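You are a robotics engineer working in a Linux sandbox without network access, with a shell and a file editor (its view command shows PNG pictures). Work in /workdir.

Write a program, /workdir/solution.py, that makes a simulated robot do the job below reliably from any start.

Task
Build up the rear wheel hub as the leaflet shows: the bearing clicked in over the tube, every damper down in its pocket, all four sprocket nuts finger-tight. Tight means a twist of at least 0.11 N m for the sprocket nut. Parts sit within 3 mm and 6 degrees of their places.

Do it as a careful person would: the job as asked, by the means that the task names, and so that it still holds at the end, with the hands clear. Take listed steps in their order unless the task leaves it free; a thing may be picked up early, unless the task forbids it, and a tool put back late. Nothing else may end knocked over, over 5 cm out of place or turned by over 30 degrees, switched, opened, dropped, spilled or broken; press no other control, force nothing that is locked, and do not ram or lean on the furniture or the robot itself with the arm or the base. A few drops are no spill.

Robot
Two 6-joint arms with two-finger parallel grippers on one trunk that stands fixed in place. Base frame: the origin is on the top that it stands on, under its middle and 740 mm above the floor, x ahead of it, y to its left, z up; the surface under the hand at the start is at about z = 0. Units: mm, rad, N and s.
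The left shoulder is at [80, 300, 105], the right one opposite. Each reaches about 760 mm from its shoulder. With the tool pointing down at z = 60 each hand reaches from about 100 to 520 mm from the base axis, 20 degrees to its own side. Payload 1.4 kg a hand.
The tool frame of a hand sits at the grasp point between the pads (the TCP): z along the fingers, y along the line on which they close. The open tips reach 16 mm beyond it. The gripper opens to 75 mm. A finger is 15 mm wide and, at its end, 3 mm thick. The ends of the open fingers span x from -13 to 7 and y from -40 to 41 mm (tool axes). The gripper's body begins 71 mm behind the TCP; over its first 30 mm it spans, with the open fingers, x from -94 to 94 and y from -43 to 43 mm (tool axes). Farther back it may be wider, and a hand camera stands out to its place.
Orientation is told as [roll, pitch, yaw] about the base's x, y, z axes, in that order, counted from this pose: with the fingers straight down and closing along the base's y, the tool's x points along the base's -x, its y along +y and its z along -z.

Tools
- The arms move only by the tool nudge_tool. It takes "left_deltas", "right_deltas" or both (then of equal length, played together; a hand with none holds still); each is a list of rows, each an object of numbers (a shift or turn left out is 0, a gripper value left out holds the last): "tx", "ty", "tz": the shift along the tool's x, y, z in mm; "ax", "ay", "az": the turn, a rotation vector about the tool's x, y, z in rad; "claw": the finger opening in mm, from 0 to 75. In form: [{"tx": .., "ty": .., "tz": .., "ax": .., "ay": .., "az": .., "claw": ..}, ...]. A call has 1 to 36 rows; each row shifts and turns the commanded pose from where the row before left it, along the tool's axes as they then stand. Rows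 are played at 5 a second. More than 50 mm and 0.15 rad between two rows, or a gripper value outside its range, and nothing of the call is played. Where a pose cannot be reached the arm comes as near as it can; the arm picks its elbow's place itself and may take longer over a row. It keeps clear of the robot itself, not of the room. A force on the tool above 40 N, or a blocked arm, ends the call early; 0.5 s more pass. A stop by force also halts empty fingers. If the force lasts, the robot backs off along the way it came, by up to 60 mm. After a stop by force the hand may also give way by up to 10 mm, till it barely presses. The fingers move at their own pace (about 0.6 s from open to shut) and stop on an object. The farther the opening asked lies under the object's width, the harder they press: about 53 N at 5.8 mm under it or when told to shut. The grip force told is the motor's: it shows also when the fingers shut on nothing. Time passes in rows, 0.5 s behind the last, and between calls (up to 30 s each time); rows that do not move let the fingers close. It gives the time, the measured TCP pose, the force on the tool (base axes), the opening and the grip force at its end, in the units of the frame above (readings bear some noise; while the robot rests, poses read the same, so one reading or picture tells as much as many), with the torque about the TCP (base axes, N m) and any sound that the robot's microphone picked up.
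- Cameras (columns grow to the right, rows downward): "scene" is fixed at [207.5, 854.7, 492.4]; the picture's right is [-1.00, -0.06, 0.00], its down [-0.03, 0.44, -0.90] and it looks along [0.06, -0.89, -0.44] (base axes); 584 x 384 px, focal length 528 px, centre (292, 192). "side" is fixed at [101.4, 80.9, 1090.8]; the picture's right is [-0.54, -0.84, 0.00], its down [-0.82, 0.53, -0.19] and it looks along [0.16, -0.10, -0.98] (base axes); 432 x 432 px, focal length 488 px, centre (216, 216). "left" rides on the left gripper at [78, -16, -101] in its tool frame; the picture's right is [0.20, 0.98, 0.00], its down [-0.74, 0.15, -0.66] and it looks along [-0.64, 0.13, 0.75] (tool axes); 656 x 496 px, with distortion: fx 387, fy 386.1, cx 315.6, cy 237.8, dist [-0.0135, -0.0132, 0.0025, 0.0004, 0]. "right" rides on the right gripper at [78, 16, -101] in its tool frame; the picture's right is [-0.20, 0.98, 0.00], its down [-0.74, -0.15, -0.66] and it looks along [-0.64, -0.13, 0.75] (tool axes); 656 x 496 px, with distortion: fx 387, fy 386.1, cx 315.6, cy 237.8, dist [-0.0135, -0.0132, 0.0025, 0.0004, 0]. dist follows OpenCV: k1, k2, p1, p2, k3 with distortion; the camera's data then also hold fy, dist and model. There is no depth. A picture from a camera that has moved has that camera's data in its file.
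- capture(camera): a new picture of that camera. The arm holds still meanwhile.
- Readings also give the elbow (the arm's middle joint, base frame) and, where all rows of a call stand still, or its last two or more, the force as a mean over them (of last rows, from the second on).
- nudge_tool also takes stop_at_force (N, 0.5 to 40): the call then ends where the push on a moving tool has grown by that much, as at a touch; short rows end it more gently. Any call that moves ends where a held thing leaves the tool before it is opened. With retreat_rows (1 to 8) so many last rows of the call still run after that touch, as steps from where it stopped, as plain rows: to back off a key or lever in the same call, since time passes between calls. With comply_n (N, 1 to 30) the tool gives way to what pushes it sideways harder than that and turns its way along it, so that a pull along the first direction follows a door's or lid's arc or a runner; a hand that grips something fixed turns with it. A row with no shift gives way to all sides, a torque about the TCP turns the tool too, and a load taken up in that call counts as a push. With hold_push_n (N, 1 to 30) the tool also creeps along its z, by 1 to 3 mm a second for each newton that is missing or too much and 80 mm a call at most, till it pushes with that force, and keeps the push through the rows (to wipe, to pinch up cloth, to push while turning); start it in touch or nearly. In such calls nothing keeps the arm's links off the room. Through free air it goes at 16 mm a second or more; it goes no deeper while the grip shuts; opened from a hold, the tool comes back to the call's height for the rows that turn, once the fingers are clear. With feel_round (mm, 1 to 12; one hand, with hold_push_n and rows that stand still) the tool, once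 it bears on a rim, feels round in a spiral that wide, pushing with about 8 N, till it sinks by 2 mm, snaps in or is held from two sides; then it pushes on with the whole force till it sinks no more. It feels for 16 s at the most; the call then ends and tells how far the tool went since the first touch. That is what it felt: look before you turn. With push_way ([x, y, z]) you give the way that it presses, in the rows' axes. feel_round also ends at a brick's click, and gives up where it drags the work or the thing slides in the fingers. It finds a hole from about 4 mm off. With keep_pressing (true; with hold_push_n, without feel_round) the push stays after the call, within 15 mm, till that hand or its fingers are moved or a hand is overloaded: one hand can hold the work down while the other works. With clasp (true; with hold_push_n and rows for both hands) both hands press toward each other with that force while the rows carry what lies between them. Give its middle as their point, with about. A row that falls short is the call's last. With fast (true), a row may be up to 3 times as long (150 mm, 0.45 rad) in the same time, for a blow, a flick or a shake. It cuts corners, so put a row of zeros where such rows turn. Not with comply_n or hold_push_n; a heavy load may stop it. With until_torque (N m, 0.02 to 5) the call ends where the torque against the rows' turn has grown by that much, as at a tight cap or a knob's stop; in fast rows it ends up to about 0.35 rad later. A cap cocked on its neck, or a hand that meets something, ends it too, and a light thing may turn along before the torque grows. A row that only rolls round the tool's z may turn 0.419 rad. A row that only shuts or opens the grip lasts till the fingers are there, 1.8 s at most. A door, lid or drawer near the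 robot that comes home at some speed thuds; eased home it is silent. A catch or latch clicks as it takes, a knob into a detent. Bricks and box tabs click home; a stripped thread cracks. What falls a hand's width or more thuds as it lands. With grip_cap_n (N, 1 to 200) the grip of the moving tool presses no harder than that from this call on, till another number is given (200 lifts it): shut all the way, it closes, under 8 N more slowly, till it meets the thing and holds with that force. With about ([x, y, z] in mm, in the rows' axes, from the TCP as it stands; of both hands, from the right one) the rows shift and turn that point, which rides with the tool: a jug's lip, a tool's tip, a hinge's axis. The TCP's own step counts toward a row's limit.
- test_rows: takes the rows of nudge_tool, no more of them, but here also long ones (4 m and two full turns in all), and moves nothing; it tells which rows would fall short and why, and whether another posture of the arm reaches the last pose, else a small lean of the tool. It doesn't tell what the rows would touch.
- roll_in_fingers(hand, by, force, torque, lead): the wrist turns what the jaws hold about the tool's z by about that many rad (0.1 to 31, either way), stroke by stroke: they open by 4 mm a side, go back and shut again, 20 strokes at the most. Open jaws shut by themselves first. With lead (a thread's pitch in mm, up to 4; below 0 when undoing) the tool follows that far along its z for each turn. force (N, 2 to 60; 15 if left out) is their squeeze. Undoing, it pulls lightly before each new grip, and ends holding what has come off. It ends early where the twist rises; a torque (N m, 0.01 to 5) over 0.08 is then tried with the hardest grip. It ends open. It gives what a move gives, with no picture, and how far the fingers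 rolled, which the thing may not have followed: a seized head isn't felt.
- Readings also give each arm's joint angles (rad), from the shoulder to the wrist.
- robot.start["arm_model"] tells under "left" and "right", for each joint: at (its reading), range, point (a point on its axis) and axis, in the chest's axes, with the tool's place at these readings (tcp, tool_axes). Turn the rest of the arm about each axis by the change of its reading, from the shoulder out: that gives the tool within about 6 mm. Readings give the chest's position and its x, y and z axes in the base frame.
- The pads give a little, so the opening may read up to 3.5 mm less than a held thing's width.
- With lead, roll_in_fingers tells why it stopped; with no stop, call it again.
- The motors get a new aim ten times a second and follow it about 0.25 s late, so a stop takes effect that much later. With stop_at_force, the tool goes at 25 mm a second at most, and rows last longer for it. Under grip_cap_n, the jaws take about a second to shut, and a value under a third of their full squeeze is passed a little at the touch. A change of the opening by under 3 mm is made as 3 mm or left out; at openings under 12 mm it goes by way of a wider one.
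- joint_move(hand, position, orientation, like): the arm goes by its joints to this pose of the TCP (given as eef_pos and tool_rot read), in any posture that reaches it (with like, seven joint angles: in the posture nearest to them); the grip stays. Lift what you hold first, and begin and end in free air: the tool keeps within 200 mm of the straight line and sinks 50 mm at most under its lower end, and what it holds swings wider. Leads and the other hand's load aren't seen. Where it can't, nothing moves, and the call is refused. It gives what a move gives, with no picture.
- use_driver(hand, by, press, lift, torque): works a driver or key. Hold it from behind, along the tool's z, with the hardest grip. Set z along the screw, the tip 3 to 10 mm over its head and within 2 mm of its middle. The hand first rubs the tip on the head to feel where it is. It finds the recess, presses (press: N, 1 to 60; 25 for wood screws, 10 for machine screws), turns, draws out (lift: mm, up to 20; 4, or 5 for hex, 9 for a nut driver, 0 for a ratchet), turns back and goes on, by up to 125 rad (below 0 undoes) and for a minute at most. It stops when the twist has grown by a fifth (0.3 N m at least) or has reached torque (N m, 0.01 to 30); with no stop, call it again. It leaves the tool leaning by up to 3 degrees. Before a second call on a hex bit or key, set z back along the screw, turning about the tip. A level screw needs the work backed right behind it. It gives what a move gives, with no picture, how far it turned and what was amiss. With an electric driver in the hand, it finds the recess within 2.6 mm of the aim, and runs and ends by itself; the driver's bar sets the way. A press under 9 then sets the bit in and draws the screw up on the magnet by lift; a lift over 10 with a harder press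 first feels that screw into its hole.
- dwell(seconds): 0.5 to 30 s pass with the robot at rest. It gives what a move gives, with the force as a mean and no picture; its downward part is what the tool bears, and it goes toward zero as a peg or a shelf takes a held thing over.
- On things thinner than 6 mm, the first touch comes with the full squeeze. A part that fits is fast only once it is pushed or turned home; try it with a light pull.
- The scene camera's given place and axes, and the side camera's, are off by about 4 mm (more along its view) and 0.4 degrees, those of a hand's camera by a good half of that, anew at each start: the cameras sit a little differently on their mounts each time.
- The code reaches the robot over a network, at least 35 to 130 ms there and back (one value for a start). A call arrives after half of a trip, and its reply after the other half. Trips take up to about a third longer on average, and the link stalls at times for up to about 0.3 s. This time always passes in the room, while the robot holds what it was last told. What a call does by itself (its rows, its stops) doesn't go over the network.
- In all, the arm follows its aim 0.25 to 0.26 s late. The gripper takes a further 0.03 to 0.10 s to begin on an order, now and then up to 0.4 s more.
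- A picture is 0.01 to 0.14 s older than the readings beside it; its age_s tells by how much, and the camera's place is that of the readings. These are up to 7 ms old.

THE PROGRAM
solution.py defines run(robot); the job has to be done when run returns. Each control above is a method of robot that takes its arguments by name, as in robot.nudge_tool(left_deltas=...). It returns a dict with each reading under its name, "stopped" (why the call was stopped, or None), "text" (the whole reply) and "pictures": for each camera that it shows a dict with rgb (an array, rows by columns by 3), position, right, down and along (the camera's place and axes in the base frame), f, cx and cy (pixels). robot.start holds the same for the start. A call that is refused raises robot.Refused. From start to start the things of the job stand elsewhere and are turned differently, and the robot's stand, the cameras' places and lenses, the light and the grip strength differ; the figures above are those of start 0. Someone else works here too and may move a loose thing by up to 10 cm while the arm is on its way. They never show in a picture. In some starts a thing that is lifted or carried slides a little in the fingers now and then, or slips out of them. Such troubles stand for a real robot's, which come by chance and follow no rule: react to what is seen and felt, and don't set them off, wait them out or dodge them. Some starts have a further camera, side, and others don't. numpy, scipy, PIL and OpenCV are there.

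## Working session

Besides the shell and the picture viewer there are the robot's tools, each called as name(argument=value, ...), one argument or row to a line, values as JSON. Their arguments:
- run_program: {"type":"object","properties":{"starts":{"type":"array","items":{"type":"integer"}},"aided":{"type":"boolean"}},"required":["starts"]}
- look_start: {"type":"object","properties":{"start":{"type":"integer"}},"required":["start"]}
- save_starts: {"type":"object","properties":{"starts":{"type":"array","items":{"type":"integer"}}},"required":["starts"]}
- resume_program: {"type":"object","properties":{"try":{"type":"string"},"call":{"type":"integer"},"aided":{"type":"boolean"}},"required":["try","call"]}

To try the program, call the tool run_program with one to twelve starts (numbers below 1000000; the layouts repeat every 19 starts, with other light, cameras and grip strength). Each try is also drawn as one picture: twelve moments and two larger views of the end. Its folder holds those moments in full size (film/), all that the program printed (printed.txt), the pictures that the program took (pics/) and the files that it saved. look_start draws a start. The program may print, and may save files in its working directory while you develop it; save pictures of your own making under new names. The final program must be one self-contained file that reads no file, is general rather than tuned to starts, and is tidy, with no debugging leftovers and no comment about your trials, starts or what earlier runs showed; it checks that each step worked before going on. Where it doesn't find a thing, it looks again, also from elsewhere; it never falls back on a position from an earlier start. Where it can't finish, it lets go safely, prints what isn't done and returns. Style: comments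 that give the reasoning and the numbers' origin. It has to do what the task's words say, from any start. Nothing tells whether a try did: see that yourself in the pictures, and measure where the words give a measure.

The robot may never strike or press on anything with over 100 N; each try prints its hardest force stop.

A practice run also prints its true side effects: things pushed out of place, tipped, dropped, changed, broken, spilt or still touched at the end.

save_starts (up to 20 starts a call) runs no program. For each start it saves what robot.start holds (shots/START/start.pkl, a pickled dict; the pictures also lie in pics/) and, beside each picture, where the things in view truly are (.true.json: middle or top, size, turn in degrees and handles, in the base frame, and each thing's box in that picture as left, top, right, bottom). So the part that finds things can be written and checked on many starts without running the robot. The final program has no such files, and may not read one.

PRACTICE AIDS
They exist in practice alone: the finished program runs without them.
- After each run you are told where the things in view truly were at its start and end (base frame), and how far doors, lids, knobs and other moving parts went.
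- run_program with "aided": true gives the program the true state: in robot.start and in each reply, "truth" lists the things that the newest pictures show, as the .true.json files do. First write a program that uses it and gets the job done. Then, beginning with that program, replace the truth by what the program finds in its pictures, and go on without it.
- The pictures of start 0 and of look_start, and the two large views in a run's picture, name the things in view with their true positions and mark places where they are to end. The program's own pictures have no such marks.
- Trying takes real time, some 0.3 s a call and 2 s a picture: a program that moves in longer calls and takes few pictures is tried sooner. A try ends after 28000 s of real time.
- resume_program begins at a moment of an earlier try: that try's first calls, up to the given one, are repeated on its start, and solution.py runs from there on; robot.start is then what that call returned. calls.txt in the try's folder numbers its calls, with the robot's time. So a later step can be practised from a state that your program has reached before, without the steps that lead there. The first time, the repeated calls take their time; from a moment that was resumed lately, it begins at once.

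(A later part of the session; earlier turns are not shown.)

```bash
cd /workdir && cat src/20_vision.py src/30_things.py
```

```text
# ---------------------------------------------------------------- solids and edges

class Solid:
    """A convex solid, held as the planes of its corners' hull."""

    def __init__(self, corners):
        self.corners = np.asarray(corners, float)
        planes = np.unique(ConvexHull(self.corners).equations.round(4), axis=0)
        self.normals, self.offsets = planes[:, :3], planes[:, 3]
        self.middle = (self.corners.min(0) + self.corners.max(0)) / 2
        self.radius = np.linalg.norm(self.corners - self.middle, axis=1).max()

    def distance(self, points):
        """Signed, and too small rather than too large near the solid's edges."""
        return (points @ self.normals.T + self.offsets).max(-1)

    def crossed(self, eye, points, grown=0.0, beyond=False):
        """Whether the sight line to each point (or on beyond it) passes through the solid."""
        start = self.normals @ eye + self.offsets - grown
        rate = (points - eye) @ self.normals.T
        along = -start / np.where(np.abs(rate) < 1e-9, 1e-9, rate)
        enters = np.where(rate < 0, along, 0).max(-1)
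        leaves = np.where(rate >= 0, along, np.inf).min(-1)
        return enters < (leaves if beyond else np.minimum(leaves, 1))


class Slab(Solid):
    """The board, which hides what lies on the table close behind it, but nothing that stands on it."""

    def crossed(self, eye, points, grown=0.0, beyond=False):
        return super().crossed(eye, points) & (points[..., 2] < BOARD_TOP - 2.5) & (not beyond)


class Ring:
    """A round wall about the z axis. It serves as a Solid does, for eyes that look down on it."""

    def __init__(self, inner, outer, bottom, top):
        self.inner, self.outer, self.bottom, self.top = inner, outer, bottom, top
        self.corners = np.vstack([ring_points(outer, z, 24) for z in (bottom, top)])
        self.middle, self.radius = np.array([0, 0, (bottom + top) / 2]), np.hypot(outer, (top - bottom) / 2)

    def distance(self, points):
        radius, z = np.linalg.norm(points[..., :2], axis=-1), points[..., 2]
        return np.maximum(np.maximum(self.inner - radius, radius - self.outer), np.maximum(self.bottom - z, z - self.top))

    def crossed(self, eye, points, grown=0.0, beyond=False):
        flat, down = (points - eye)[..., :2], np.minimum(points[..., 2] - eye[2], -1e-6)
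        first, last = np.maximum((self.top + grown - eye[2]) / down, 0), (self.bottom - eye[2]) / down
        last = last if beyond else np.minimum(last, 1)
        nearest = np.clip(-(flat @ eye[:2]) / ((flat ** 2).sum(-1) + 1e-9), first, last)
        radii = np.linalg.norm(eye[:2] + np.stack([first, last, nearest])[..., None] * flat, axis=-1)
        return (first < last) & (radii.max(0) > self.inner - grown) & (radii.min(0) < self.outer + grown)


class Plate:
    """A round plate with round holes (x, y, radius), for telling what it hides."""

    def __init__(self, radius, thickness, holes):
        self.radius, self.thickness, self.holes = radius, thickness, np.array(holes)
        self.middle = np.array([0, 0, thickness / 2])

    def crossed(self, eye, points, grown=0.0, beyond=False):
        rays = points - eye
        along = np.stack([(z - eye[2]) / np.minimum(rays[..., 2], -1e-6) for z in (0, self.thickness)])
        at = eye[:2] + along[..., None] * rays[..., :2]
        through = (np.linalg.norm(at[..., None, :] - self.holes[:, :2], axis=-1) < self.holes[:, 2] - grown).all(0).any(-1)
        return (np.linalg.norm(at, axis=-1) < self.radius + grown).any(0) & ~through & (beyond | (along[0] < 1.01))


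def covers(solids, eye, points, grown=0.0, beyond=False):
    hit = np.zeros(points.shape[:-1], bool)
    for solid in solids:
        hit |= solid.crossed(eye, points, grown, beyond)
    return hit


def ring_points(radius, z, count, phase=0.0):
    angles = phase + np.arange(count) * 2 * np.pi / count
    return np.stack([radius * np.cos(angles), radius * np.sin(angles), np.full(count, float(z))], 1)


def drum(radius, bottom, top, sides=20, centre=(0, 0)):
    return Solid(np.vstack([ring_points(radius, bottom, sides), ring_points(radius, top, sides)]) + [*centre[:2], 0])


def block(low, high):
    return Solid([[x, y, z] for x in (low[0], high[0]) for y in (low[1], high[1]) for z in (low[2], high[2])])


# An edge is an array of samples: point (3), tangent (3), the way to its brighter side (3, or zeros), and the
# contrast from which on it speaks for the thing. Bare ground gives about 0.2, a clear edge 0.8.

PLAIN, DIM = 0.4, 0.27


def circle(radius, z, count, brighter=0, centre=(0, 0)):
    """brighter: +1 if the outside is brighter, -1 if the inside is."""
    out = ring_points(1.0, 0, count, np.pi / count)
    return np.hstack([radius * out + [*centre[:2], z], np.cross(Z, out), brighter * out, np.full((count, 1), PLAIN)])


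def line(start, end, count, brighter=(0, 0, 0)):
    start, end = np.asarray(start, float), np.asarray(end, float)
    points = start + (end - start) * ((np.arange(count) + 0.5) / count)[:, None]
    return np.hstack([points, np.tile([*unit(end - start), *brighter, PLAIN], (count, 1))])


def outline(corners, spacing, closed=True):
    ends = list(corners[1:]) + ([corners[0]] if closed else [])
    return np.vstack([line(a, b, max(1, round(np.linalg.norm(np.subtract(b, a)) / spacing)))
                      for a, b in zip(corners, ends)])


def dim(edges):
    """Edges that show in some lights only, so that their lack tells little."""
    return np.c_[edges[:, :9], np.full(len(edges), DIM)]


def carried(pose, edges):
    return np.hstack([apply(pose, edges[:, :3]), edges[:, 3:6] @ pose[:3, :3].T, edges[:, 6:9] @ pose[:3, :3].T, edges[:, 9:]])


def fourfold(edges, phase=0.0):
    return np.vstack([carried(turn(Z, phase + k * np.pi / 2), edges) for k in range(4)])


class Shape:
    """What a thing looks like, in its own frame: its edges, and the solids that hide some of them.

    flank: radius, bottom and top of a round side, whose outline depends on the eye.
    dark:  the thing is black, so that only its outline shows, and that as a step up in brightness.
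    inner: edges of a dark thing that show none the less.
    """

    def __init__(self, edges, solids=(), flank=None, dark=False, inner=()):
        self.edges, self.solids, self.flank, self.dark = np.vstack(edges), list(solids), flank, dark
        self.inner = np.vstack(inner) if len(inner) else np.zeros((0, 10))
        self.round = np.abs((self.edges[:, :2] * self.edges[:, 3:5]).sum(1)).max() < 1e-6

    def seen_from(self, eye):
        edges = self.edges
        if self.flank and np.hypot(*eye[:2]) > 1.5 * self.flank[0]:
            radius, bottom, top = self.flank
            bearing, half = np.arctan2(eye[1], eye[0]), np.arccos(radius / np.hypot(*eye[:2]))
            feet = [radius * np.array([np.cos(a), np.sin(a)]) for a in (bearing - half, bearing + half)]
            count = int((top - bottom) / 2 * np.hypot(*eye[:2]) / np.linalg.norm(eye)) + 1
            edges = np.vstack([edges] + [line([*foot, bottom], [*foot, top], count) for foot in feet])
        if self.dark:
            across = unit(np.cross(edges[:, 3:6], edges[:, :3] - eye))
            left, right = (covers(self.solids, eye, edges[:, :3] + way * across, beyond=True) for way in (0.35, -0.35))
            edges = np.hstack([edges[:, :6], across * np.where(left, -1, 1)[:, None], edges[:, 9:]])[left != right]
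            return np.vstack([edges, self.inner[~covers(self.solids, eye, self.inner[:, :3], -0.15)]])
        return edges[~covers(self.solids, eye, edges[:, :3], -0.15)]


# ---------------------------------------------------------------- pictures

def camera_pose(picture):
    pose = shift(*picture["position"])
    pose[:3, :3] = Rotation.from_matrix(np.array([picture[k] for k in ("right", "down", "along")]).T).as_matrix()
    return pose


class View:
    """A picture, the pose of its camera, and what is known to stand in the way."""

    def __init__(self, picture, pose):
        self.rgb, self.pose = picture["rgb"], pose
        self.screens, self.balls, self.seams = [], np.zeros((0, 4)), np.zeros((0, 2, 3))
        self.focal = np.array([picture["f"], picture.get("fy", picture["f"])])
        self.centre = np.array([picture["cx"], picture["cy"]])
        self.distortion = np.array(picture.get("dist", np.zeros(5)), float)
        # The square root evens out the contrast of edges in light and in shade.
        self.develop(np.sqrt(self.rgb.astype(np.float32) / 255 + 0.01))

    def develop(self, tone):
        self.tone, self.maps = cv2.GaussianBlur(tone, (0, 0), 0.8), None
        self.slopes = [cv2.Sobel(self.tone, -1, *order) / 8 for order in ((1, 0), (0, 1))]
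        self.faint = max(0.006, 2.5 * float(np.median(np.linalg.norm(self.slopes[0][::4, ::4], axis=2))))

    def scale(self, point):
        """Pixels per mm."""
        return self.focal[0] / np.linalg.norm(point - place(self.pose))

    def coarse(self, thing):
        """The view at half its size if a thing looks large in it, so that a rough guess finds its edges."""
        if self.scale(thing.middle) * thing.kind.radius < 55:
            return self
        half = copy.copy(self)
        half.focal, half.centre = self.focal / 2, (self.centre - 0.5) / 2
        half.develop(cv2.resize(self.tone, None, fx=0.5, fy=0.5, interpolation=cv2.INTER_AREA))
        return half

    def pixels(self, points):
        local = apply(inverse(self.pose), points)
        x, y = np.moveaxis(np.clip(local[..., :2] / np.maximum(local[..., 2:], 1), -1.6, 1.6), -1, 0)
        k1, k2, p1, p2, k3 = self.distortion
        r2 = x * x + y * y
        radial = 1 + r2 * (k1 + r2 * (k2 + r2 * k3))
        bent = [x * radial + 2 * p1 * x * y + p2 * (r2 + 2 * x * x), y * radial + p1 * (r2 + 2 * y * y) + 2 * p2 * x * y]
        return np.stack(bent, -1) * self.focal + self.centre

    def rays(self, pixels):
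        matrix = np.array([[self.focal[0], 0, self.centre[0]], [0, self.focal[1], self.centre[1]], [0, 0, 1]])
        flat = cv2.undistortPoints(np.asarray(pixels, float).reshape(-1, 1, 2), matrix, self.distortion)[:, 0]
        return np.c_[flat, np.ones(len(flat))] @ self.pose[:3, :3].T

    def on_level(self, pixels, z):
        rays = self.rays(pixels)
        return place(self.pose) + rays * ((z - self.pose[2, 3]) / np.minimum(rays[:, 2], -1e-3))[:, None]

    def framed(self, pixels):
        # The gripper's body fills the picture's lowest fifth.
        height, width = self.tone.shape[:2]
        return (pixels > 3).all(-1) & (pixels[..., 0] < width - 4) & (pixels[..., 1] < 0.77 * height)

    def hide_behind(self, screens):
        """screens: what stands in the way, as (solids, pose) pairs."""
        eye = place(self.pose)
        self.screens = [(solid, inverse(pose)) for solids, pose in screens for solid in solids]
        self.balls = np.reshape([[*apply(pose, solid.middle) - eye, solid.radius] for solids, pose in screens for solid in solids], (-1, 4))

    def shows(self, points, grown=0.8):
        eye = place(self.pose)
        clear = self.framed(self.pixels(points)) & ((points - eye) @ self.pose[:3, 2] > 30)
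        if clear.any():
            # Only a solid whose ball reaches into the cone of these sight lines can hide any.
            rays, distances = unit(points[clear] - eye), np.linalg.norm(self.balls[:, :3], axis=1)
            axis, sizes = unit(rays.mean(0)), (self.balls[:, 3] + 2 * grown + 1) / distances
            aside = np.arccos(np.clip(self.balls[:, :3] @ axis / distances, -1, 1)) - np.arccos(min((rays @ axis).min(), 1))
            for k in np.flatnonzero((sizes > 1) | (aside < np.arcsin(np.minimum(sizes, 1)))):
                solid, back = self.screens[k]
                clear[clear] = ~solid.crossed(apply(back, eye), apply(back, points[clear]), grown)
        return clear

    def on_seams(self, edges):
        """Which edge samples run along a known straight edge in the picture, within 2.5 mm and 12 degrees."""
        rays, (starts, ends) = edges[:, :3] - place(self.pose), np.moveaxis(self.seams - place(self.pose), 1, 0)
        planes = unit(np.cross(starts, ends))
        between = (rays @ np.cross(planes, starts).T > 0) & (rays @ np.cross(ends, planes).T > 0)
        along = np.abs(unit(np.cross(rays, edges[:, 3:6])) @ planes.T) > np.cos(12 * DEG)
        return (between & along & (np.abs(rays @ planes.T) < 2.5)).any(1)

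    def sample(self, image, pixels):
        rows = pixels.reshape(-1, pixels.shape[-2], 2).astype(np.float32)
        return cv2.remap(image, rows, None, cv2.INTER_LINEAR).reshape(*pixels.shape[:-1], -1)

    def edges_of(self, shape, pose):
        """The shape's edge samples that this view should show, in the shape's frame."""
        edges = shape.seen_from(apply(inverse(pose), place(self.pose)))
        if not shape.dark and abs(pose[2, 2]) < 0.5:
            edges[:, 6:9] = 0  # a shiny bore is dark only while it stands upright
        return edges[self.shows(apply(pose, edges[:, :3]))]

    def trace(self, edges):
        """Pixels, normals and polarity (1: brighter along the normal, 0: not known) of edge samples."""
        pixels = self.pixels(edges[:, :3])
        normals = unit(self.pixels(edges[:, :3] + 0.1 * edges[:, 3:6]) - pixels)[:, ::-1] * [-1, 1]
        side = ((self.pixels(edges[:, :3] + 0.1 * edges[:, 6:9]) - pixels) * normals).sum(1)
        return pixels, normals * np.where(side < 0, -1, 1)[:, None], np.abs(side) > 1e-6

    def contrast(self, pixels, normals, polar):
        """The slope of the picture across each edge sample at several pixels: (samples, pixels)."""
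        slope = sum(self.sample(self.slopes[k], pixels) * normals[:, None, k:k + 1] for k in (0, 1))
        return np.linalg.norm(slope, axis=2) * (~polar[:, None] | (slope.sum(2) > 0))

    def match(self, edges, reach):
        """Seeks each sample's edge along its normal: (found pixels, normals, whether found)."""
        pixels, normals, polar = self.trace(edges)
        steps = np.arange(-reach - 1, reach + 1.01, 0.5)
        slope = self.contrast(pixels[:, None] + normals[:, None] * steps[:, None], normals, polar)
        peaks = (slope[:, 1:-1] >= slope[:, :-2]) & (slope[:, 1:-1] > slope[:, 2:])
        merit = np.sqrt(slope[:, 1:-1]) * peaks * np.exp(-(steps[1:-1] / reach) ** 2)
        best, rows = merit.argmax(1) + 1, np.arange(len(edges))
        before, top, after = (slope[rows, best + k] for k in (-1, 0, 1))
        offset = steps[best] + 0.25 * (before - after) / np.minimum(before - 2 * top + after, -1e-9)
        return pixels + normals * offset[:, None], normals, (merit.max(1) > 0) & (top > self.faint)

    def edge_maps(self):
        """The contrast at each pixel, from 0 to 255: for 16 ways to the brighter side, then for 8 with either side brighter."""
        if self.maps is None:
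            self.maps = np.zeros((24,) + self.tone.shape[:2], np.uint8)
            for k, (x, y, _) in enumerate(ring_points(1, 0, 16)[:8]):
                slope = cv2.addWeighted(self.slopes[0], x, self.slopes[1], y, 0)
< truncated lines 285-295 >
...umerate((width, height)))
        rows += np.where(polar, ways % 16, 16 + ways % 8)[:, None].astype(np.int32) * height
        merit = self.edge_maps().take(rows[:, :, None] * width + columns[:, None]).mean(0) / 255
        row, column = np.unravel_index(merit.argmax(), merit.shape)
        return merit.max(), steps[[column, row]]


class Fit:
    """A shape's pose refined until its edges lie on those of one or more views.

    spread: how far the pose may lie from expected, as a 6 x 6 covariance or as six deviations
    (turns about, then shifts along the world's axes). reaches: the search width of each round, in pixels.
    ties: gives further misfits of a pose, each in its own deviations.
    Afterwards share is the part of the expected edge samples that were found within a pixel.
    """

    def __init__(self, shape, pose, views, spread, reaches=(5, 3, 2, 2), expected=None, ties=None):
        spread = np.asarray(spread, float)
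        prior = np.linalg.inv(spread) if spread.ndim == 2 else np.diag(spread ** -2.0)
        expected = pose if expected is None else expected
        self.shape, self.pose, self.share, self.count, self.information = shape, pose, 0.0, 0, np.zeros((6, 6))
        for reach in reaches:
            matches, wanted = [], 0
            for view in views:
                edges = view.edges_of(shape, self.pose)
                wanted += len(edges)
                if len(edges):
                    pixels, normals, found = view.match(carried(self.pose, edges), reach)
                    matches.append((view, edges[found, :3], pixels[found], normals[found]))
            if sum(len(match[1]) for match in matches) < 6:
                self.share, self.count = 0.0, 0
                return
            for _ in range(3):
                errors, rates = map(np.concatenate, zip(*(self.linearised(*match) for match in matches)))
                # Cauchy weights. Neighbouring samples err alike, so each counts as good to 1 px only.
                weights = 1 / (1 + (errors / max(0.5, reach / 4)) ** 2)
                self.information = rates.T @ (rates * weights[:, None])
                pull = rates.T @ (weights * errors) + prior @ difference(self.pose, expected)
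                stiffness = self.information + prior
                if ties:
                    misfits = ties(self.pose)
                    rates = np.array([ties(moved(self.pose, step)) - misfits for step in 1e-3 * np.eye(6)]) / 1e-3
                    pull, stiffness = pull + rates @ misfits, stiffness + rates @ rates.T
                self.pose = moved(self.pose, -np.linalg.solve(stiffness, pull))
            if shape.round:
                self.pose = self.pose @ turn(Z, -yaw_of(inverse(expected) @ self.pose))
            self.count = float(np.exp(-errors ** 2).sum())
            self.share = self.count / wanted

    def linearised(self, view, points, pixels, normals):
        points = apply(self.pose, points)
        local = apply(inverse(view.pose), points)
        gain = normals * view.focal / local[:, 2:]
        rate = np.c_[gain, -(gain * local[:, :2]).sum(1) / local[:, 2]] @ view.pose[:3, :3].T
        return ((view.pixels(points) - pixels) * normals).sum(1), np.c_[np.cross(points - place(self.pose), rate), rate]


def slid(shape, pose, view, reach, stride=1.0, level=True):
    """The pose shifted to where the shape's edges suit the view best: (merit, pose).

    It is shifted along its own level, or else square to the line of sight.
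    """
    edges = carried(pose, view.edges_of(shape, pose))
    if len(edges) < 8:
        return 0.0, pose
    merit, by = view.slide(edges, reach, stride)
    middle, eye = edges[:, :3].mean(0), place(view.pose)
    pixel = view.pixels(middle) + by
    there = view.on_level(pixel, middle[2])[0] if level else eye + unit(view.rays(pixel)[0]) * np.linalg.norm(middle - eye)
    return merit, shift(*(there - middle)) @ pose


# ---------------------------------------------------------------- the hand's form
# In the tool frame, measured in pictures of the fingers. Each finger is a fin: its front edge (on the
# camera's side) is straight, its back slants away toward -x.

TIP = 16.0
OPEN = 75.0
FINGER_FRONT = 7.0
FINGER_Z = np.array([16.0, 11.0, 0.0, -15.0, -30.0, -45.0, -55.0, -62.0])
FINGER_BACK = np.array([-6.0, -9.8, -18.8, -29.3, -40.2, -62.0, -88.0, -94.0])
FINGER_THICK = np.array([2.7, 3.2, 5.1, 8.8, 15.0, 21.4, 26.0, 28.0])


def finger_slice(z, spacing=1e3):
    """Points on the inner and outer face of the +y finger, shut."""
    back, thick = (np.interp(-z, -FINGER_Z, values) for values in (FINGER_BACK, FINGER_THICK))
    xs = np.linspace(back, FINGER_FRONT, int((FINGER_FRONT - back) / spacing) + 2)
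    return [[x, y, z] for x in xs for y in (0, thick)]


def both_fingers(points, opening):
    points = np.add(points, [0, opening / 2, 0])
    return [points, points * [1, -1, 1]]


def finger_solids(opening):
    pieces = [sum((finger_slice(z) for z in levels), []) for levels in (FINGER_Z[:3], FINGER_Z[2:5], FINGER_Z[4:])]
    return [Solid(points) for piece in pieces for points in both_fingers(piece, opening)]


FINGER_POINTS = sum((finger_slice(z, 5 + (TIP - z) / 5) for z in (16, 12, 7, 1, -6, -15, -25, -36, -47, -60)), [])


def hand_points(side, opening):
    """Points on the fingers, the gripper's body and the camera, for telling how near they come to things."""
    # They lie so close that the standing tube can't pass between them.
    grid = [[x, y, z] for x in np.linspace(-94, 5, 7) for y in np.linspace(-43, 43, 7) for z in (-66, -83, -101)]
    body = [[x, y, z] for x, y, z in grid if x == -94 or abs(y) == 43 or z == -66 and x < -40]
    camera = [[x, y - 16 * side, z] for x, z in ((62, -108), (86, -86), (106, -110), (84, -132)) for y in (-19, 19)]
    return np.vstack(both_fingers(FINGER_POINTS, opening) + [body, camera, [[40, 0, -112]]])


def finger_shape():
    """The outline of the open fingers as their own camera sees it."""
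    edges = []
    for way in (-1, 1):
        back = [[x, way * OPEN / 2, z] for x, z in ((-10.7, 9.8), (-19.75, -1.2), (-30.1, -16.2), (-41.05, -31.2))]
        front = [[6.55, way * (OPEN / 2 + y), z]
                 for y, z in ((2.96, 10.8), (4.76, 0.8), (6.84, -11.2), (13.81, -28.2), (21.41, -46.2))]
        edges += [line(a, b, 8, (-1, 0, 1)) for a, b in zip(back, back[1:])]
        edges += [line(a, b, 8, (0, way, 0)) for a, b in zip(front, front[1:])]
        edges.append(line([5.5, way * (OPEN / 2 + 0.6), TIP], [5.5, way * (OPEN / 2 + 1.4), TIP], 4, Z))
    return Shape(edges)


# ---------------------------------------------------------------- the things
# Sizes in mm, measured in hand camera pictures. Each origin lies in the middle of the underside, but a
# damper's lies on the hub's axis, with its pocket along x.

BOARD_TOP, MAT_TOP = 12.0, 14.0
BOARD_HALF = np.array([135.0, 370.0])
HUB_HEIGHT, BOSS_TOP, SEAT_FLOOR, POCKET_FLOOR = 70.0, 66.0, 56.3, 48.0
CARRIER_DISC, CARRIER_BOSS, STUD_TOP, STUD_CIRCLE = 23.15, 35.0, 41.35, 45.0
SPROCKET_TOP = CARRIER_DISC + 6.0
LEAFLET_HALF, MAT_HALF = 210.0, 85.0
STUDS = ring_points(STUD_CIRCLE, 0, 4, 45 * DEG)


class Kind:
    """A kind of thing.

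    bulk:  the room that it takes.
    folds: how often it looks the same in a full turn about its z (0: it is round).
    screen: what of it hides other things, if not all its bulk.
    seams: the ends of its long straight edges, which a part's outline could be mistaken for.
    """

    def __init__(self, name, shape, bulk, folds=0, screen=None, seams=()):
        self.name, self.shape, self.bulk, self.folds, self.screen = name, shape, bulk, folds, screen or bulk
        self.seams = np.reshape(seams, (-1, 2, 3))
        self.points = np.vstack([solid.corners for solid in bulk])
        self.middle = (self.points.min(0) + self.points.max(0)) / 2
        self.height, self.radius = self.points[:, 2].max(), np.linalg.norm(self.points - self.middle, axis=1).max()


def slab_kind(name, half, bottom, top):
    lower, upper = ([[x * half[0], y * half[1], z] for x, y in ((1, 1), (-1, 1), (-1, -1), (1, -1))] for z in (bottom, top))
    seams = [[corners[k - 1], corners[k]] for corners in (lower, upper) for k in range(4)]
    return Kind(name, Shape([outline(upper, 12)]), [Slab(lower + upper)], 2, seams=seams)


def hub_kind():
    rib = np.vstack([line([26, y, 68.7], [55, y, 68.7], 7) for y in (-1.6, 1.6)])
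    edges = [circle(62.0, HUB_HEIGHT, 64), circle(57.1, HUB_HEIGHT, 64), circle(22.74, BOSS_TOP, 32),
             circle(18.87, BOSS_TOP, 28), circle(9.9, SEAT_FLOOR, 14), circle(72.3, 47.2, 40), fourfold(rib, 45 * DEG)]
    walls = [Ring(57.1, 62, 0, HUB_HEIGHT), Ring(18.87, 22.74, 0, BOSS_TOP)]
    floors = [Ring(9.9, 19, 0, SEAT_FLOOR), Ring(19, 72.3, 0, POCKET_FLOOR)]
    ribs = [Solid(apply(turn(Z, (45 + 90 * k) * DEG), block([22, -1.6, POCKET_FLOOR], [58, 1.6, 68.7]).corners)) for k in range(4)]
    return Kind("hub", Shape(edges, walls), walls + floors + ribs, 4)


def carrier_kind():
    studs = [drum(4, CARRIER_DISC, STUD_TOP, 8, at) for at in STUDS]
    boss = Ring(11.4, 24.5, CARRIER_DISC, CARRIER_BOSS)
    edges = [circle(59.3, CARRIER_DISC, 64), circle(23.46, CARRIER_BOSS, 32), circle(17.74, CARRIER_BOSS + 0.2, 32, 1),
             circle(11.4, CARRIER_BOSS + 0.2, 12)] + [circle(2.95, STUD_TOP, 8, centre=at) for at in STUDS]
    bulk = [Ring(0, 60, 0, CARRIER_DISC), boss] + studs
    return Kind("carrier", Shape(edges, bulk[1:]), bulk, 4, [Ring(0, 60, 17, CARRIER_DISC)] + bulk[1:])


def sprocket_kind():
    holes = [(0, 0, 25.25)] + [(x, y, 11.7) for x, y, _ in ring_points(48.1, 0, 4)] + [(x, y, 4.25) for x, y, _ in STUDS]
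    edges = [circle(radius, 6, int(4 + 1.44 * radius), centre=(x, y)) for x, y, radius in holes]
    return Kind("sprocket", Shape(edges), [Ring(25.25, 74.5, 0, 6)], 4, [Plate(74.5, 6, holes)])


def wheel_kind(carrier, sprocket):
    """The carrier with the sprocket on it, which hides its rim."""
    raised = shift(z=CARRIER_DISC)
    holes = carried(raised, sprocket.shape.edges)
    holes = holes[np.abs(np.linalg.norm(holes[:, :2], axis=1) - STUD_CIRCLE) + np.abs(np.abs(holes[:, 0]) - np.abs(holes[:, 1])) > 12]
    edges = [holes, carrier.shape.edges[carrier.shape.edges[:, 2] > CARRIER_DISC]]
    return Kind("wheel", Shape(edges, carrier.shape.solids), carrier.bulk + [Ring(25.25, 74.5, CARRIER_DISC, SPROCKET_TOP)], 4)


def sleeve_solid(radius, chamfer, height):
    levels = ((radius - 0.6 * chamfer, 0), (radius, chamfer), (radius, height - chamfer), (radius - 0.6 * chamfer, height))
    return Solid(np.vstack([ring_points(r, z, 32) for r, z in levels]))


def tube_kind():
    edges = [circle(r, z, count, brighter) for z in (0, 44) for r, count, brighter in ((9.05, 28, 0), (6.05, 22, 1))]
    return Kind("tube", Shape(edges, [sleeve_solid(9.3, 0.5, 44)], flank=(9.35, 1, 43)), [drum(9.5, 0, 44, 12)])


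def collar_kind():
    edges = [circle(r, z, 32) for r, z in ((10.36, 0), (10.85, 0.85), (10.85, 23.15), (10.36, 24))]
    bores = [circle(6.15, z, 20, 1) for z in (0, 24)]
    shape = Shape(edges, [sleeve_solid(10.85, 0.85, 24)], flank=(10.85, 1, 23), dark=True, inner=bores)
    return Kind("collar", shape, [drum(11, 0, 24, 12)])


def bearing_kind():
    rings = ((18.4, 40, 0), (15.52, 36, 0), (9.17, 24, 0), (6.12, 20, 1))
    edges = [circle(r, z, count, brighter) for z in (0, 12) for r, count, brighter in rings]
    return Kind("bearing", Shape(edges, [drum(18.4, 0, 12, 32)]), [drum(18.5, 0, 12, 16)])


def nut_kind():
    top, foot = ring_points(7.37, 12.8, 6), ring_points(7.37, 1.2, 6)
    edges = [outline(list(top), 1.9), circle(4.15, 12.8, 20, 1), circle(4.15, 0, 20, 1), circle(8.5, 1.2, 24), circle(8.5, 0, 24)]
    solids = [Solid(np.vstack([top, foot])), drum(8.5, 0, 1.2, 16)]
    return Kind("nut", Shape(edges + [line(a, b, 4) for a, b in zip(top, foot)], solids), solids, 6)


def damper_kind():
    """Two rubber blocks, chamfered above and below, and a thin web between their undersides."""

    def level(corners, radius, z):
        inner, end, outer, slot = corners
        arc = np.linspace(np.arctan2(outer[1], outer[0]), np.arctan2(slot[1], slot[0]), 5)
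        return np.array([[*inner, z], [*end, z]] + [[radius * np.cos(a), radius * np.sin(a), z] for a in arc])

    wide = ((23.1, 6.0), (20.76, 16.2), (41.5, 37.0), (55.3, 6.0))
    narrow = ((25.0, 7.6), (23.1, 16.6), (41.4, 35.0), (53.6, 7.6))
    levels = np.array([level(narrow, 54.2, 0), level(wide, 55.6, 3.8), level(wide, 55.6, 16.85), level(narrow, 54.2, 20)])
    edges, inner, solids = [], [], []
    for corners in (levels, levels * [1, -1, 1]):
        rims = [[line(a, b, n) for a, b, n in zip(ring, np.roll(ring, -1, 0), (4, 10, 3, 3, 3, 3, 10))] for ring in corners]
        edges += sum(rims, []) + [line(corners[k, i], corners[k + 1, i], n) for i in (0, 1, 2, 6) for k, n in enumerate((2, 5, 2))]
        inner += rims[3] + [dim(edge) for edge in rims[2] + [line(corners[1, i], corners[2, i], 5) for i in (0, 1, 2, 6)]]
        solids.append(Solid(corners.reshape(-1, 3)))
    edges += [line([x, -5, z], [x, 5, z], 5) for x in (27.45, 49.4) for z in (0, 2.45)]
    solids.append(block([27.45, -8, 0], [49.4, 8, 2.45]))
    return Kind("damper", Shape(edges, solids, dark=True, inner=inner), solids, 1)


BOARD, MAT = slab_kind("board", BOARD_HALF, 0, BOARD_TOP), slab_kind("mat", (MAT_HALF, MAT_HALF), BOARD_TOP, MAT_TOP)
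BOARD_RIM = outline(BOARD.seams[4:, 0], 1.5)
HUB, CARRIER, SPROCKET = hub_kind(), carrier_kind(), sprocket_kind()
WHEEL = wheel_kind(CARRIER, SPROCKET)
TUBE, COLLAR, BEARING, NUT, DAMPER = tube_kind(), collar_kind(), bearing_kind(), nut_kind(), damper_kind()
LEAFLET = Kind("leaflet", None, [Solid([[x, y, z] for x, z in ((0, 0), (193, 265), (193, 0)) for y in (-LEAFLET_HALF, LEAFLET_HALF)])],
               seams=[[[0.73 * z, y, z] for y in (-LEAFLET_HALF, LEAFLET_HALF)] for z in (-2, 3, 8)])
BARS = Kind("bars", None, [block([-67, y - 7, 0], [67, y + 7, 12]) for y in (-35, 35)])  # that the sprocket waits on
# In the board's frame: the wall on the right and a rag on the left, each with 15 mm to spare.
SURROUNDINGS = Kind("surroundings", None, [block([-400, -800, 0], [400, -705, 800]), block([-130, 450, 0], [220, 800, 90])])
# The robot's post and the feet of its arms, with 10 mm to spare: the calibration may shift the frame by that much.
STAND = Kind("stand", None, [drum(60, 0, 75), drum(40, 0, 700, 12)] + [drum(58, 0, 150, 12, (60, y)) for y in (-300, 300)]
             + [block([10, y - 112, 0], [110, y + 112, 8]) for y in (-300, 300)])


class Thing:
    """flat: whether it rests on a level, and doesn't lean. level: the height of its origin when it was last set down."""

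    def __init__(self, kind, pose, flat=True):
        self.kind, self.pose, self.flat, self.level = kind, pose, flat, pose[2, 3]

    @property
    def middle(self):
        return apply(self.pose, self.kind.middle)
```

```bash
cd /workdir && cat t36.py ds.py lib.py && cat src/60_room.py && cat dev/record.py
```

```text
from ds import *
import sys,lib
name,ckn,kn=sys.argv[1:4]; kind=globals()[kn]
r=Run(name); job=ck(name+'/'+ckn); room=job.room
for a in job.arms: a.bias=np.zeros(3)
ims=[]
for n in map(int,sys.argv[4:]):
    v=r.view(n); known=room.besides(*room.loose(kind)); 
    try:
        for a in job.arms: a.opening=75
        room.move_assembly(job.fit_base(v)) if 'NOBASE' not in os.environ else 0
    except Trouble as e: print(e)
    v.behind([t for t in known if t not in room.assembly] if kind not in RESTS else [t for t in known if t is not room.base and t.kind in RESTS])
    t=time.time(); f=fallen_on(v,kind,room.base,known); print(n,place(v.pose).round(),'%.1fs'%(time.time()-t))
    ims.append(crop(v,[f] if f else [],room.base.middle,110,440,str(n)))
sheet(ims,3)
# dev: perception data set from recorded runs
from lib import *
import lib, re, os
from tr import truth as layout_truth
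RUNS=['007_start%d'%s for s in (23,24,25,26,27,29,31,34,35,37)]+['035_start%d'%s for s in (38,41,47,49)]+['036_start%d'%s for s in (42,44,48,56,57)]
KN={k.name:k for k in RESTS}
class Run:
    def __init__(s,name):
        s.name=name; s.start=int(name.split('start')[1]); s.R=R=Replay(name); s.arms={k:Arm(R,k) for k in ('left','right')}
        f=f'/workdir/runs/{name}/cal2.pkl'
        if not os.path.exists(f):
            if name.startswith('007'):
                arms,views,L,T,W=calibrated(s.start); lf=find_leaflet(views,L[BOARD]); L[LEAFLET]=lf; arms={a.name:a for a in arms}
            else:
                job=ck(name+'/survey'); arms={a.name:a for a in job.arms}; L={t.kind:t for t in job.room.things}
            pickle.dump(({k:(a.errors,a.fingers) for k,a in arms.items()},{k.name:L[k].pose for k in (BOARD,HUB,CARRIER,SPROCKET,LEAFLET) if L.get(k)}),open(f,'wb'))
        A,P=pickle.load(open(f,'rb'))
        for k,a in s.arms.items(): a.errors,a.fingers=A[k]
        s.L={k:Thing(k,P[k.name]) for k in (BOARD,HUB,CARRIER,SPROCKET,LEAFLET) if k.name in P}
        s.board=s.L[BOARD]; tr=layout_truth(s.start%19); b=[t for t in tr if 'board' in t['name']][0]['centre']; W=s.board.pose@shift(-b[0],-b[1],0)
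        s.T=[(KN[NAMES[t['name']]],apply(W,t['centre']),t['tilt']) for t in tr if NAMES.get(t['name']) in KN]
        s.room=room=Room(); room.furnish(s.L)
        s.caps=[n for n,c in enumerate(R.calls) if c[0]=='capture']
        lg=f'/workdir/runs/{name}/log.txt'; s.log=open(lg).read().split('\n') if os.path.exists(lg) else []
    def view(s,n):
        name,kw,r=s.R.calls[n]; a=s.arms[kw['camera']]; p=r['pictures'][a.name]
        a.opening=next((c[2][a.name+'_gripper_width'] for c in s.R.calls[n::-1] if isinstance(c[2],dict) and a.name+'_gripper_width' in c[2]))
        a.joints=backward(a.side,camera_pose(p)@inverse(a.mount)); v=HandView(a,p); v.n=n; return v
    def survey(s): return [s.view(n) for n in s.caps[:14]]
    def lines(s,pat): return [(int(l[1:].split()[0]),l) for l in s.log if re.search(pat,l)]
    def nearest(s,p,kind=None):
        return min((t for t in s.T if kind is None or t[0] is kind),key=lambda t:np.linalg.norm(t[1]-p))
def crop(v,things,point,half=40,size=240,label='',gm=0.75):
    px=v.pixels(np.array(point,float)); sc=size/(2*half*v.focal[0]/np.linalg.norm(place(v.pose)-point))
    M=np.array([[sc,0,size/2-sc*px[0]],[0,sc,size/2-sc*px[1]]]); im=cv2.warpAffine((255*(v.rgb[:,:,::-1]/255)**gm).astype(np.uint8),M,(size,size),flags=cv2.INTER_CUBIC)
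    for t in things:
        E=carried(t.pose,v.edges_of(t.kind.shape,t.pose))
        for u in (v.pixels(E[:,:3])@M[:,:2].T+M[:,2]) if len(E) else []: cv2.circle(im,(int(u[0]*16),int(u[1]*16)),10,(0,0,255),-1,cv2.LINE_AA,4)
    im=np.ascontiguousarray(im[::-1,::-1])
    for i,l in enumerate(label.split('\n')): cv2.putText(im,l,(2,11+12*i),0,.38,(0,255,255),1,cv2.LINE_AA)
    return im
def sheet(ims,cols=6,out='/workdir/v/a.png'):
    ims=list(ims); ims+=[ims[0]*0]*(-len(ims)%cols); cv2.imwrite(out,np.vstack([np.hstack(ims[i:i+cols]) for i in range(0,len(ims),cols)]))
def quiet(): lib.note=lambda *a: None
# dev: loads all src parts into this namespace
import glob,pickle,json,time
for _f in sorted(glob.glob('/workdir/src/[1-9]*.py')): exec(compile(open(_f).read(),_f,'exec'))
np.set_printoptions(suppress=True,linewidth=200,precision=2)
from mont import mont
def tool_of(p,R):
    T=shift(*p); T[:3,:3]=R; return T
def dots(v,edges,sc=2,col=(0,255,0),im=None,gm=1):
    if im is None: im=cv2.resize((255*(v.rgb[:,:,::-1]/255)**gm).astype(np.uint8),None,fx=sc,fy=sc,interpolation=cv2.INTER_CUBIC)
    if len(edges):
      for u in (v.pixels(edges[:,:3])+.5)*sc-.5:
        if abs(u).max()<5000: cv2.circle(im,(int(round(u[0]*16)),int(round(u[1]*16))),12,col,-1,cv2.LINE_AA,4)
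    return im
def overlay(v,shape,pose,sc=2,col=(0,255,0),im=None,gm=1): return dots(v,carried(pose,v.edges_of(shape,pose)),sc,col,im,gm)
def around(v,im,p,sc,half):
    u=(v.pixels(np.array(p,float))*sc).astype(int); h=int(half*sc); b=cv2.copyMakeBorder(im,3000,3000,3000,3000,0) if (u<h).any() or u[0]+h>im.shape[1] or u[1]+h>im.shape[0] else None
    if b is not None: u=np.clip(u,-2000,3000)+3000; im=b
    return im[u[1]-h:u[1]+h,u[0]-h:u[0]+h].copy()
def shape_ba(make,g0,items,spread,reaches,gsd):
    """items: list of [views, pose, expected]; refines shared shape parameters g and poses"""
    g=np.array(g0,float); P6=np.diag(np.array(spread,float)**-2.)
    for reach in reaches:
        H=np.diag(np.array(gsd,float)**-2.); b=H@(g-g0); keep=[]; shares=[]
        for it in items:
            views,pose,exp=it[:3]; A=P6.copy(); bx=P6@difference(pose,exp); B=np.zeros((6,len(g)))
            for v in views:
                full=make(g,v); eye=apply(inverse(pose),place(v.pose)); E=v.edges_of(full,pose)
                if len(E)<3: continue
                d=np.linalg.norm(E[:,None,:3]-full.edges[None,:,:3],axis=2) if len(full.inner)==0 else np.linalg.norm(E[:,None,:3]-np.vstack([full.edges,full.inner])[None,:,:3],axis=2)
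                idx=d.argmin(1); ok=d.min(1)<1e-6; E=E[ok]; idx=idx[ok]
                px,n,found=v.match(carried(pose,E),reach); f=Fit.__new__(Fit); f.pose=pose
                e,J=f.linearised(v,E[found,:3],px[found],n[found]); w=1/(1+(e/max(.5,reach/4))**2); shares.append(np.exp(-e**2).sum()/len(E))
                Jg=[]
                for j in range(len(g)):
                    s2=make(g+np.eye(len(g))[j]*.01,v); Jg.append((f.linearised(v,np.vstack([s2.edges,s2.inner])[idx][found,:3],px[found],n[found])[0]-e)/.01)
                Jg=np.array(Jg).T; A+=J.T@(J*w[:,None]); bx+=J.T@(w*e); B+=J.T@(Jg*w[:,None]); H+=Jg.T@(Jg*w[:,None]); b+=Jg.T@(w*e)
            Ai=np.linalg.inv(A); H-=B.T@Ai@B; b-=B.T@Ai@bx; keep.append((Ai,B,bx))
        dg=-np.linalg.solve(H,b); g=g+dg
        for it,(Ai,B,bx) in zip(items,keep): it[1]=moved(it[1],-Ai@(bx+B@dg))
    print('share',np.mean(shares).round(2),np.min(shares).round(2),g)
    return g
def load_calls(folder):
    out=[]; f=open(f'/workdir/runs/{folder}/calls.pkl','rb')
    while True:
        try: n,kw,r=pickle.load(f)
        except EOFError: return out
        if isinstance(r,dict) and r.get('pictures'):
            for p in r['pictures'].values(): p['rgb']=cv2.imdecode(p['rgb'],1)
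        out.append((n,kw,r))
class EndOfReplay(BaseException): pass
class Replay:
    """plays back a recorded run; strict=False ignores differing arguments"""
    class Refused(Exception): pass
    def __init__(s,folder,strict=False):
        s.calls=load_calls(folder); s.start=s.calls[0][2]; s.n=0; s.strict=strict
    def __getattr__(s,name):
        def call(**kw):
            if s.n+1>=len(s.calls) or s.calls[s.n+1][0]!=name: raise EndOfReplay(s.n)
            s.n+=1; r=s.calls[s.n][2]
            if isinstance(r,str): raise s.Refused(r)
            return r
        return call
def survey_views(folder):
    R=Replay(folder); arms={k:Arm(R,k) for k in ('left','right')}; views=[]; truth={}
    for n,kw,r in R.calls:
        for t in (r.get('truth') or []) if isinstance(r,dict) else []: truth[(t['name'],tuple(t['centre']))]=t
        if n=='capture':
            a=arms[kw['camera']]; R.calls[R.n+1:R.n+1]=[]; p=r['pictures'][a.name]
            a.joints=backward(a.side,camera_pose(p)@inverse(a.mount)); views.append(HandView(a,p))
    return R,list(arms.values()),views,list(truth.values())
def note(*a): print(*a)
NAMES={'black rubber damper':'damper','sprocket nut':'nut','long distance tube':'tube','sprocket carrier':'carrier','gold sprocket':'sprocket','short black axle collar':'collar','orange wheel bearing':'bearing','rear wheel hub':'hub','hub parts board':'board'}
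def calibrated(s):
    R,arms,views,truth=survey_views(f'007_start{s}')
    A,P=pickle.load(open(f'/workdir/runs/007_start{s}/cal.pkl','rb'))
    for a,(e,f) in zip(arms,A): a.errors,a.fingers=e,f
    L={k:Thing(k,P[k.name]) for k in (BOARD,HUB,CARRIER,SPROCKET)}
    b=[t for t in truth if 'board' in t['name']][0]['centre']; W=L[BOARD].pose@shift(-b[0],-b[1],0)
    T=[(NAMES[t['name']],apply(W,t['centre']),t) for t in truth if NAMES.get(t['name']) in ('damper','nut','tube','collar','bearing')]
    for v in views: v.behind([L[HUB],L[CARRIER],L[SPROCKET]])
    return arms,views,L,T,W
def bench_for(s):
    """room with the parts found in a recorded survey (cached)"""
    import os
    arms,views,L,T,W=calibrated(s); board=L[BOARD]; room=Room()
    room.things+=[board,L[HUB],L[CARRIER],L[SPROCKET],find_leaflet(views,board)]
    f=f'/workdir/runs/007_start{s}/parts.pkl'
    if not os.path.exists(f):
        F=find_parts(views,views,board,L[HUB].pose,room.besides(board),[TUBE,BEARING,COLLAR]+[DAMPER,NUT]*4)
        pickle.dump([(p.kind.name,p.pose) for p in F],open(f,'wb'))
    K={k.name:k for k in RESTS}; parts=[Thing(K[n],p) for n,p in pickle.load(open(f,'rb'))]
    room.things+=parts; room.board,room.base,room.assembly=board,L[HUB],[L[HUB]]
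    room.things.append(Thing(BARS,shift(*place(L[SPROCKET].pose)[:2],BOARD_TOP)))
    return arms,room,L,parts
_note=note
exec(open('/workdir/dev/record.py').read())
def ck(path,cls=None): return _load('/workdir/runs/'+path+'.ck',None,cls or Job)
def recorded(folder,want=lambda d:True):
    """(record, View) for the views that collect.py stored"""
    C=load_calls(folder); D=pickle.load(open(f'/workdir/runs/{folder}/views.pkl','rb')); K={k.name:k for k in (*RESTS,HUB,CARRIER,SPROCKET,WHEEL,BOARD,BARS,LEAFLET,STAND)}
    for d in D:
        if want(d):
            v=View(C[d['n']][2]['pictures'][d['arm']],d['cam'],[(finger_solids(d['opening']),d['tool'])]); v.tool=d['tool']; d['K']=K[d['kind']]; d['things']=[Thing(K[n],p) for n,p in d['others']]
            yield d,v
# ---------------------------------------------------------------- keeping clear of things

FAR = 45.0  # gaps beyond this aren't told apart
TRAVEL_GAP = 18.0  # the arm cuts corners and sags by about a centimetre
TRAVEL_FLOOR = 42.0  # with that gap, above the tallest loose part, wherever someone may have put it


class Room:
    """All that is known to stand on the table."""

    def __init__(self):
        self.things = [Thing(STAND, np.eye(4))]
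        self.board = self.mat = None
        self.assembly = []  # the hub and what is on it, from below
        self.base = None  # the topmost big thing of the assembly, which takes the next part
        self.chance = np.random.default_rng(0)

    def furnish(self, landmarks):
        """Takes in the big things, and what goes with them."""
        self.board, self.base = landmarks[BOARD], landmarks[HUB]
        square = turn(Z, yaw_of(self.board.pose))
        self.mat = Thing(MAT, shift(*place(self.base.pose)[:2]) @ square)
        bars = Thing(BARS, shift(*place(landmarks[SPROCKET].pose)[:2], BOARD_TOP) @ square)
        self.things += [*landmarks.values(), self.mat, bars, Thing(SURROUNDINGS, self.board.pose)]
        self.assembly.append(self.base)

    def besides(self, *these):
        return [thing for thing in self.things if thing not in these]

    def loose(self, *kinds):
        return [thing for thing in self.besides(*self.assembly) if thing.kind in kinds]

    def move_assembly(self, pose):
        change = rigid(pose @ inverse(self.base.pose))
        for thing in self.assembly:
            thing.pose = change @ thing.pose

    def gaps(self, points, without=(), floor=0.0):
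        flat = points.reshape(-1, 3)
        gaps = np.minimum(flat[:, 2] - floor, 2 * FAR)
        for thing in self.besides(*without):
            corners = apply(thing.pose, thing.kind.points)
            near = np.flatnonzero(((flat > corners.min(0) - 2 * FAR) & (flat < corners.max(0) + 2 * FAR)).all(1))
            local = apply(inverse(thing.pose), flat[near])
            for solid in thing.kind.bulk:
                close = np.linalg.norm(local - solid.middle, axis=1) - solid.radius < gaps[near]
                gaps[near[close]] = np.minimum(gaps[near[close]], solid.distance(local[close]))
        return gaps.reshape(points.shape[:-1])

    def clearance(self, arm, q, opening, without=(), load=None, floor=0.0):
        """The least gap of the hand, the forearm and a load's points, for each set of joint angles."""
        points = hand_points(arm.side, opening)
        # The form is known less well far from the tips: 4 mm less at 100 mm.
        radii = 0.04 * (TIP - points[:, 2])
        points, radii = np.vstack([points, [-WRIST_TO_TCP[0], 0, -120]]), np.r_[radii, 36]
        if load is not None:
            points, radii = np.vstack([points, load]), np.r_[radii, np.zeros(len(load))]
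        shoulder, elbow, pitch, wrist = np.moveaxis(arm.links(q)[..., None, :], -3, 0)
        points = apply(arm.tool_at(q), points)
        gaps = self.gaps(np.concatenate([points, elbow, (elbow + pitch) / 2, pitch, wrist], -2), without, floor)
        # The robot stops its hand 76 mm from the upper arm's middle line.
        along = np.clip(((points - shoulder) * (elbow - shoulder)).sum(-1, keepdims=True) / UPPER_ARM ** 2, 0, 1)
        free = np.linalg.norm(points - shoulder - along * (elbow - shoulder), axis=-1).min(-1) - 80
        return np.minimum(np.minimum(gaps - np.r_[radii, 55, 45, 50, 55], FAR).min(-1), np.where(free > 0, FAR, free))

    def routes(self, arm, goal, opening):
        """Ways by the joints from the arm's present goal to another, the clear and short ones first."""
        load = apply(arm.hold, arm.held.kind.points) if arm.held else None
        start, tight = arm.goal, []
        ways = [[goal]] + [[lifted(start, up), lifted(goal, down), goal] for up, down in SWINGS]
        ways += [[lifted(start, 0.3), np.r_[start[0], HIGH, start[4:]], np.r_[goal[0], HIGH, goal[4:]], lifted(goal, 0.3), goal]]
        # Where those won't do, the joints take turns in a chance order, or make a detour.
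        mixes = start + (goal - start) * self.chance.random((40, 2, 6)).round() + self.chance.normal(0, 0.12, (40, 1, 6))
        ways += [[lifted(start, 0.1), *lifted(np.clip(mix, LOWER + 0.1, UPPER - 0.1), 0.3), lifted(goal, 0.1), goal] for mix in mixes]
        for corners in ways:
            path = np.vstack([start, arm.filled(corners, 14.0)])
            gaps = self.clearance(arm, path, opening, [arm.held], load)
            heights = self.clearance(arm, path, opening, self.things, load, TRAVEL_FLOOR)
            along = np.r_[0, np.cumsum(np.linalg.norm(np.diff(place(forward(arm.side, path)), axis=0), axis=1))]
            # Both ends may be tight, but the way has to open out from them.
            lack = max((np.minimum(np.minimum(has[0] + slope * along, has[-1] + slope * (along[-1] - along)) - 2, TRAVEL_GAP) - has).max()
                       for has, slope in ((gaps, 0.15), (heights, 0.3)))
            if lack <= 0:
                yield corners
            elif gaps.min() > min(gaps[0], gaps[-1], 8) - 2:
                tight.append((lack, len(tight), corners))
        yield from (corners for _, _, corners in sorted(tight))


SWINGS = sorted(((up, down) for up in (0, 0.12, 0.25, 0.45) for down in (0, 0.12, 0.25, 0.45) if up + down), key=sum)
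HIGH = [-0.45, 1.8, 1.35]  # shoulder, elbow and wrist with the tips some 220 mm up


# ---- development only: records every call and reply
import pickle as _pickle, sys as _sys, time as _time, traceback as _traceback, io as _io, os as _os
_run = run
class _Recorder:
    def __init__(s, robot):
        s.robot, s.Refused, s.start = robot, robot.Refused, robot.start
        s.file = open('calls.pkl', 'wb'); s.n = 0; s.t0, s.troubles = _time.time(), 0; s.dump('start', {}, robot.start)
    def dump(s, name, kw, r):
        if isinstance(r, dict) and r.get('pictures'):
            r = dict(r, pictures={k: dict(p, rgb=cv2.imencode('.png', p['rgb'])[1]) for k, p in r['pictures'].items() if k in ('left', 'right')})
        _pickle.dump((name, kw, r), s.file); s.file.flush()
    def __getattr__(s, name):
        def call(**kw):
            if _time.time() - s.t0 > 6000 or s.n > 1400 or s.troubles > 14: raise RuntimeError('watchdog')
            s.n += 1
            try: r = getattr(s.robot, name)(**kw)
            except s.Refused as e:
                s.dump(name, kw, 'REFUSED ' + str(e)); raise
            s.dump(name, kw, r)
            extra = [l for l in r['text'].split('\n') if l and not l.startswith(('left_', 'right_', 'chest', 'time_s', 'every row', 'left joints', 'right joints', 'stops so far'))]
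            if extra and name not in ('capture',): note('    >', name, ' / '.join(extra)[:400])
            return r
        return call
class _P(_pickle.Pickler):
    def persistent_id(s, o):
        if isinstance(o, Kind): return ('kind', o.name)
        if isinstance(o, Seat): return ('seat', [k.name for k, v in SEATS.items() if v is o][0])
        if type(o).__name__ in ('_Recorder', 'Replay'): return ('robot', 0)
        if isinstance(o, type) and globals().get(o.__name__) is o and o.__module__ == Kind.__module__: return ('class', o.__name__)
        if isinstance(o, HandView):
            return ('view', o.arm.name, o.joints, o.finger_solids, dict(o.picture, rgb=cv2.imencode('.png', o.picture['rgb'])[1].tobytes()), id(o))
def _save(job, name):
    with open(name + '.ck', 'wb') as f: _P(f).dump((_rec.n, job.__dict__))
    note('checkpoint', name)
def _load(path, robot, cls):
    views = {}
    class U(_pickle.Unpickler):
        def persistent_load(s, p):
            if p[0] == 'kind': return globals()[p[1].upper()]
            if p[0] == 'robot': return robot
            if p[0] == 'seat': return SEATS[globals()[p[1].upper()]]
            if p[0] == 'class': return globals()[p[1]]
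            if p[5] not in views:
                v = HandView.__new__(HandView); pic = dict(p[4], rgb=cv2.imdecode(np.frombuffer(p[4]['rgb'], np.uint8), 1))
                View.__init__(v, pic, None); v.arm, v.joints, v.finger_solids, v.picture = p[1], p[2], p[3], pic; views[p[5]] = v
            return views[p[5]]
    n, d = U(open(path, 'rb')).load(); job = cls.__new__(cls); job.__dict__.update(d)
    if robot is not None: robot.n = n
    for a in job.arms: a.__dict__.setdefault('bias', np.zeros(3))
    job.planner.__dict__.setdefault('daring', 0.0)
    for v in views.values(): v.arm = [a for a in job.arms if a.name == v.arm][0]; v.behind([])
    return job
_shots = {}
def _view(view, *things):
    sc = 2; key = _rec.n
    im = _shots.get(key)
    if im is None: _shots.clear(); im = _shots[key] = cv2.resize(view.rgb[:, :, ::-1], None, fx=sc, fy=sc, interpolation=cv2.INTER_CUBIC)
    for thing in things:
        E = carried(thing.pose, view.edges_of(thing.kind.shape, thing.pose))
        for u in (view.pixels(E[:, :3]) + .5) * sc - .5 if len(E) else []:
            cv2.circle(im, (int(u[0] * 16), int(u[1] * 16)), 14, (0, 0, 255) if thing.kind in RESTS else (0, 255, 0), -1, cv2.LINE_AA, 4)
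    cv2.imwrite('o%04d.jpg' % key, im[:780][::-1, ::-1], [cv2.IMWRITE_JPEG_QUALITY, 80])
def run(robot):
    global note, _rec
    _rec = rec = _Recorder(robot); log = open('log.txt', 'w'); t0 = _time.time()
    np.set_printoptions(suppress=True, linewidth=250, precision=2, legacy='1.25')
    def note(*a):
        if str(a[0]) == 'view': return _view(*a[1:])
        if str(a[0]) == 'TROUBLE': rec.troubles += 1
        if str(a[0]) == 'save': rec.troubles = 0; return _save(*a[1:])
        print('[%d %ds]' % (rec.n, _time.time() - t0), *[round(x, 2) if isinstance(x, float) else x for x in a], file=log, flush=True)
    try: _run(rec)
    except Exception:
        note(_traceback.format_exc()); print(_traceback.format_exc()[-120:])
    note('end')
```

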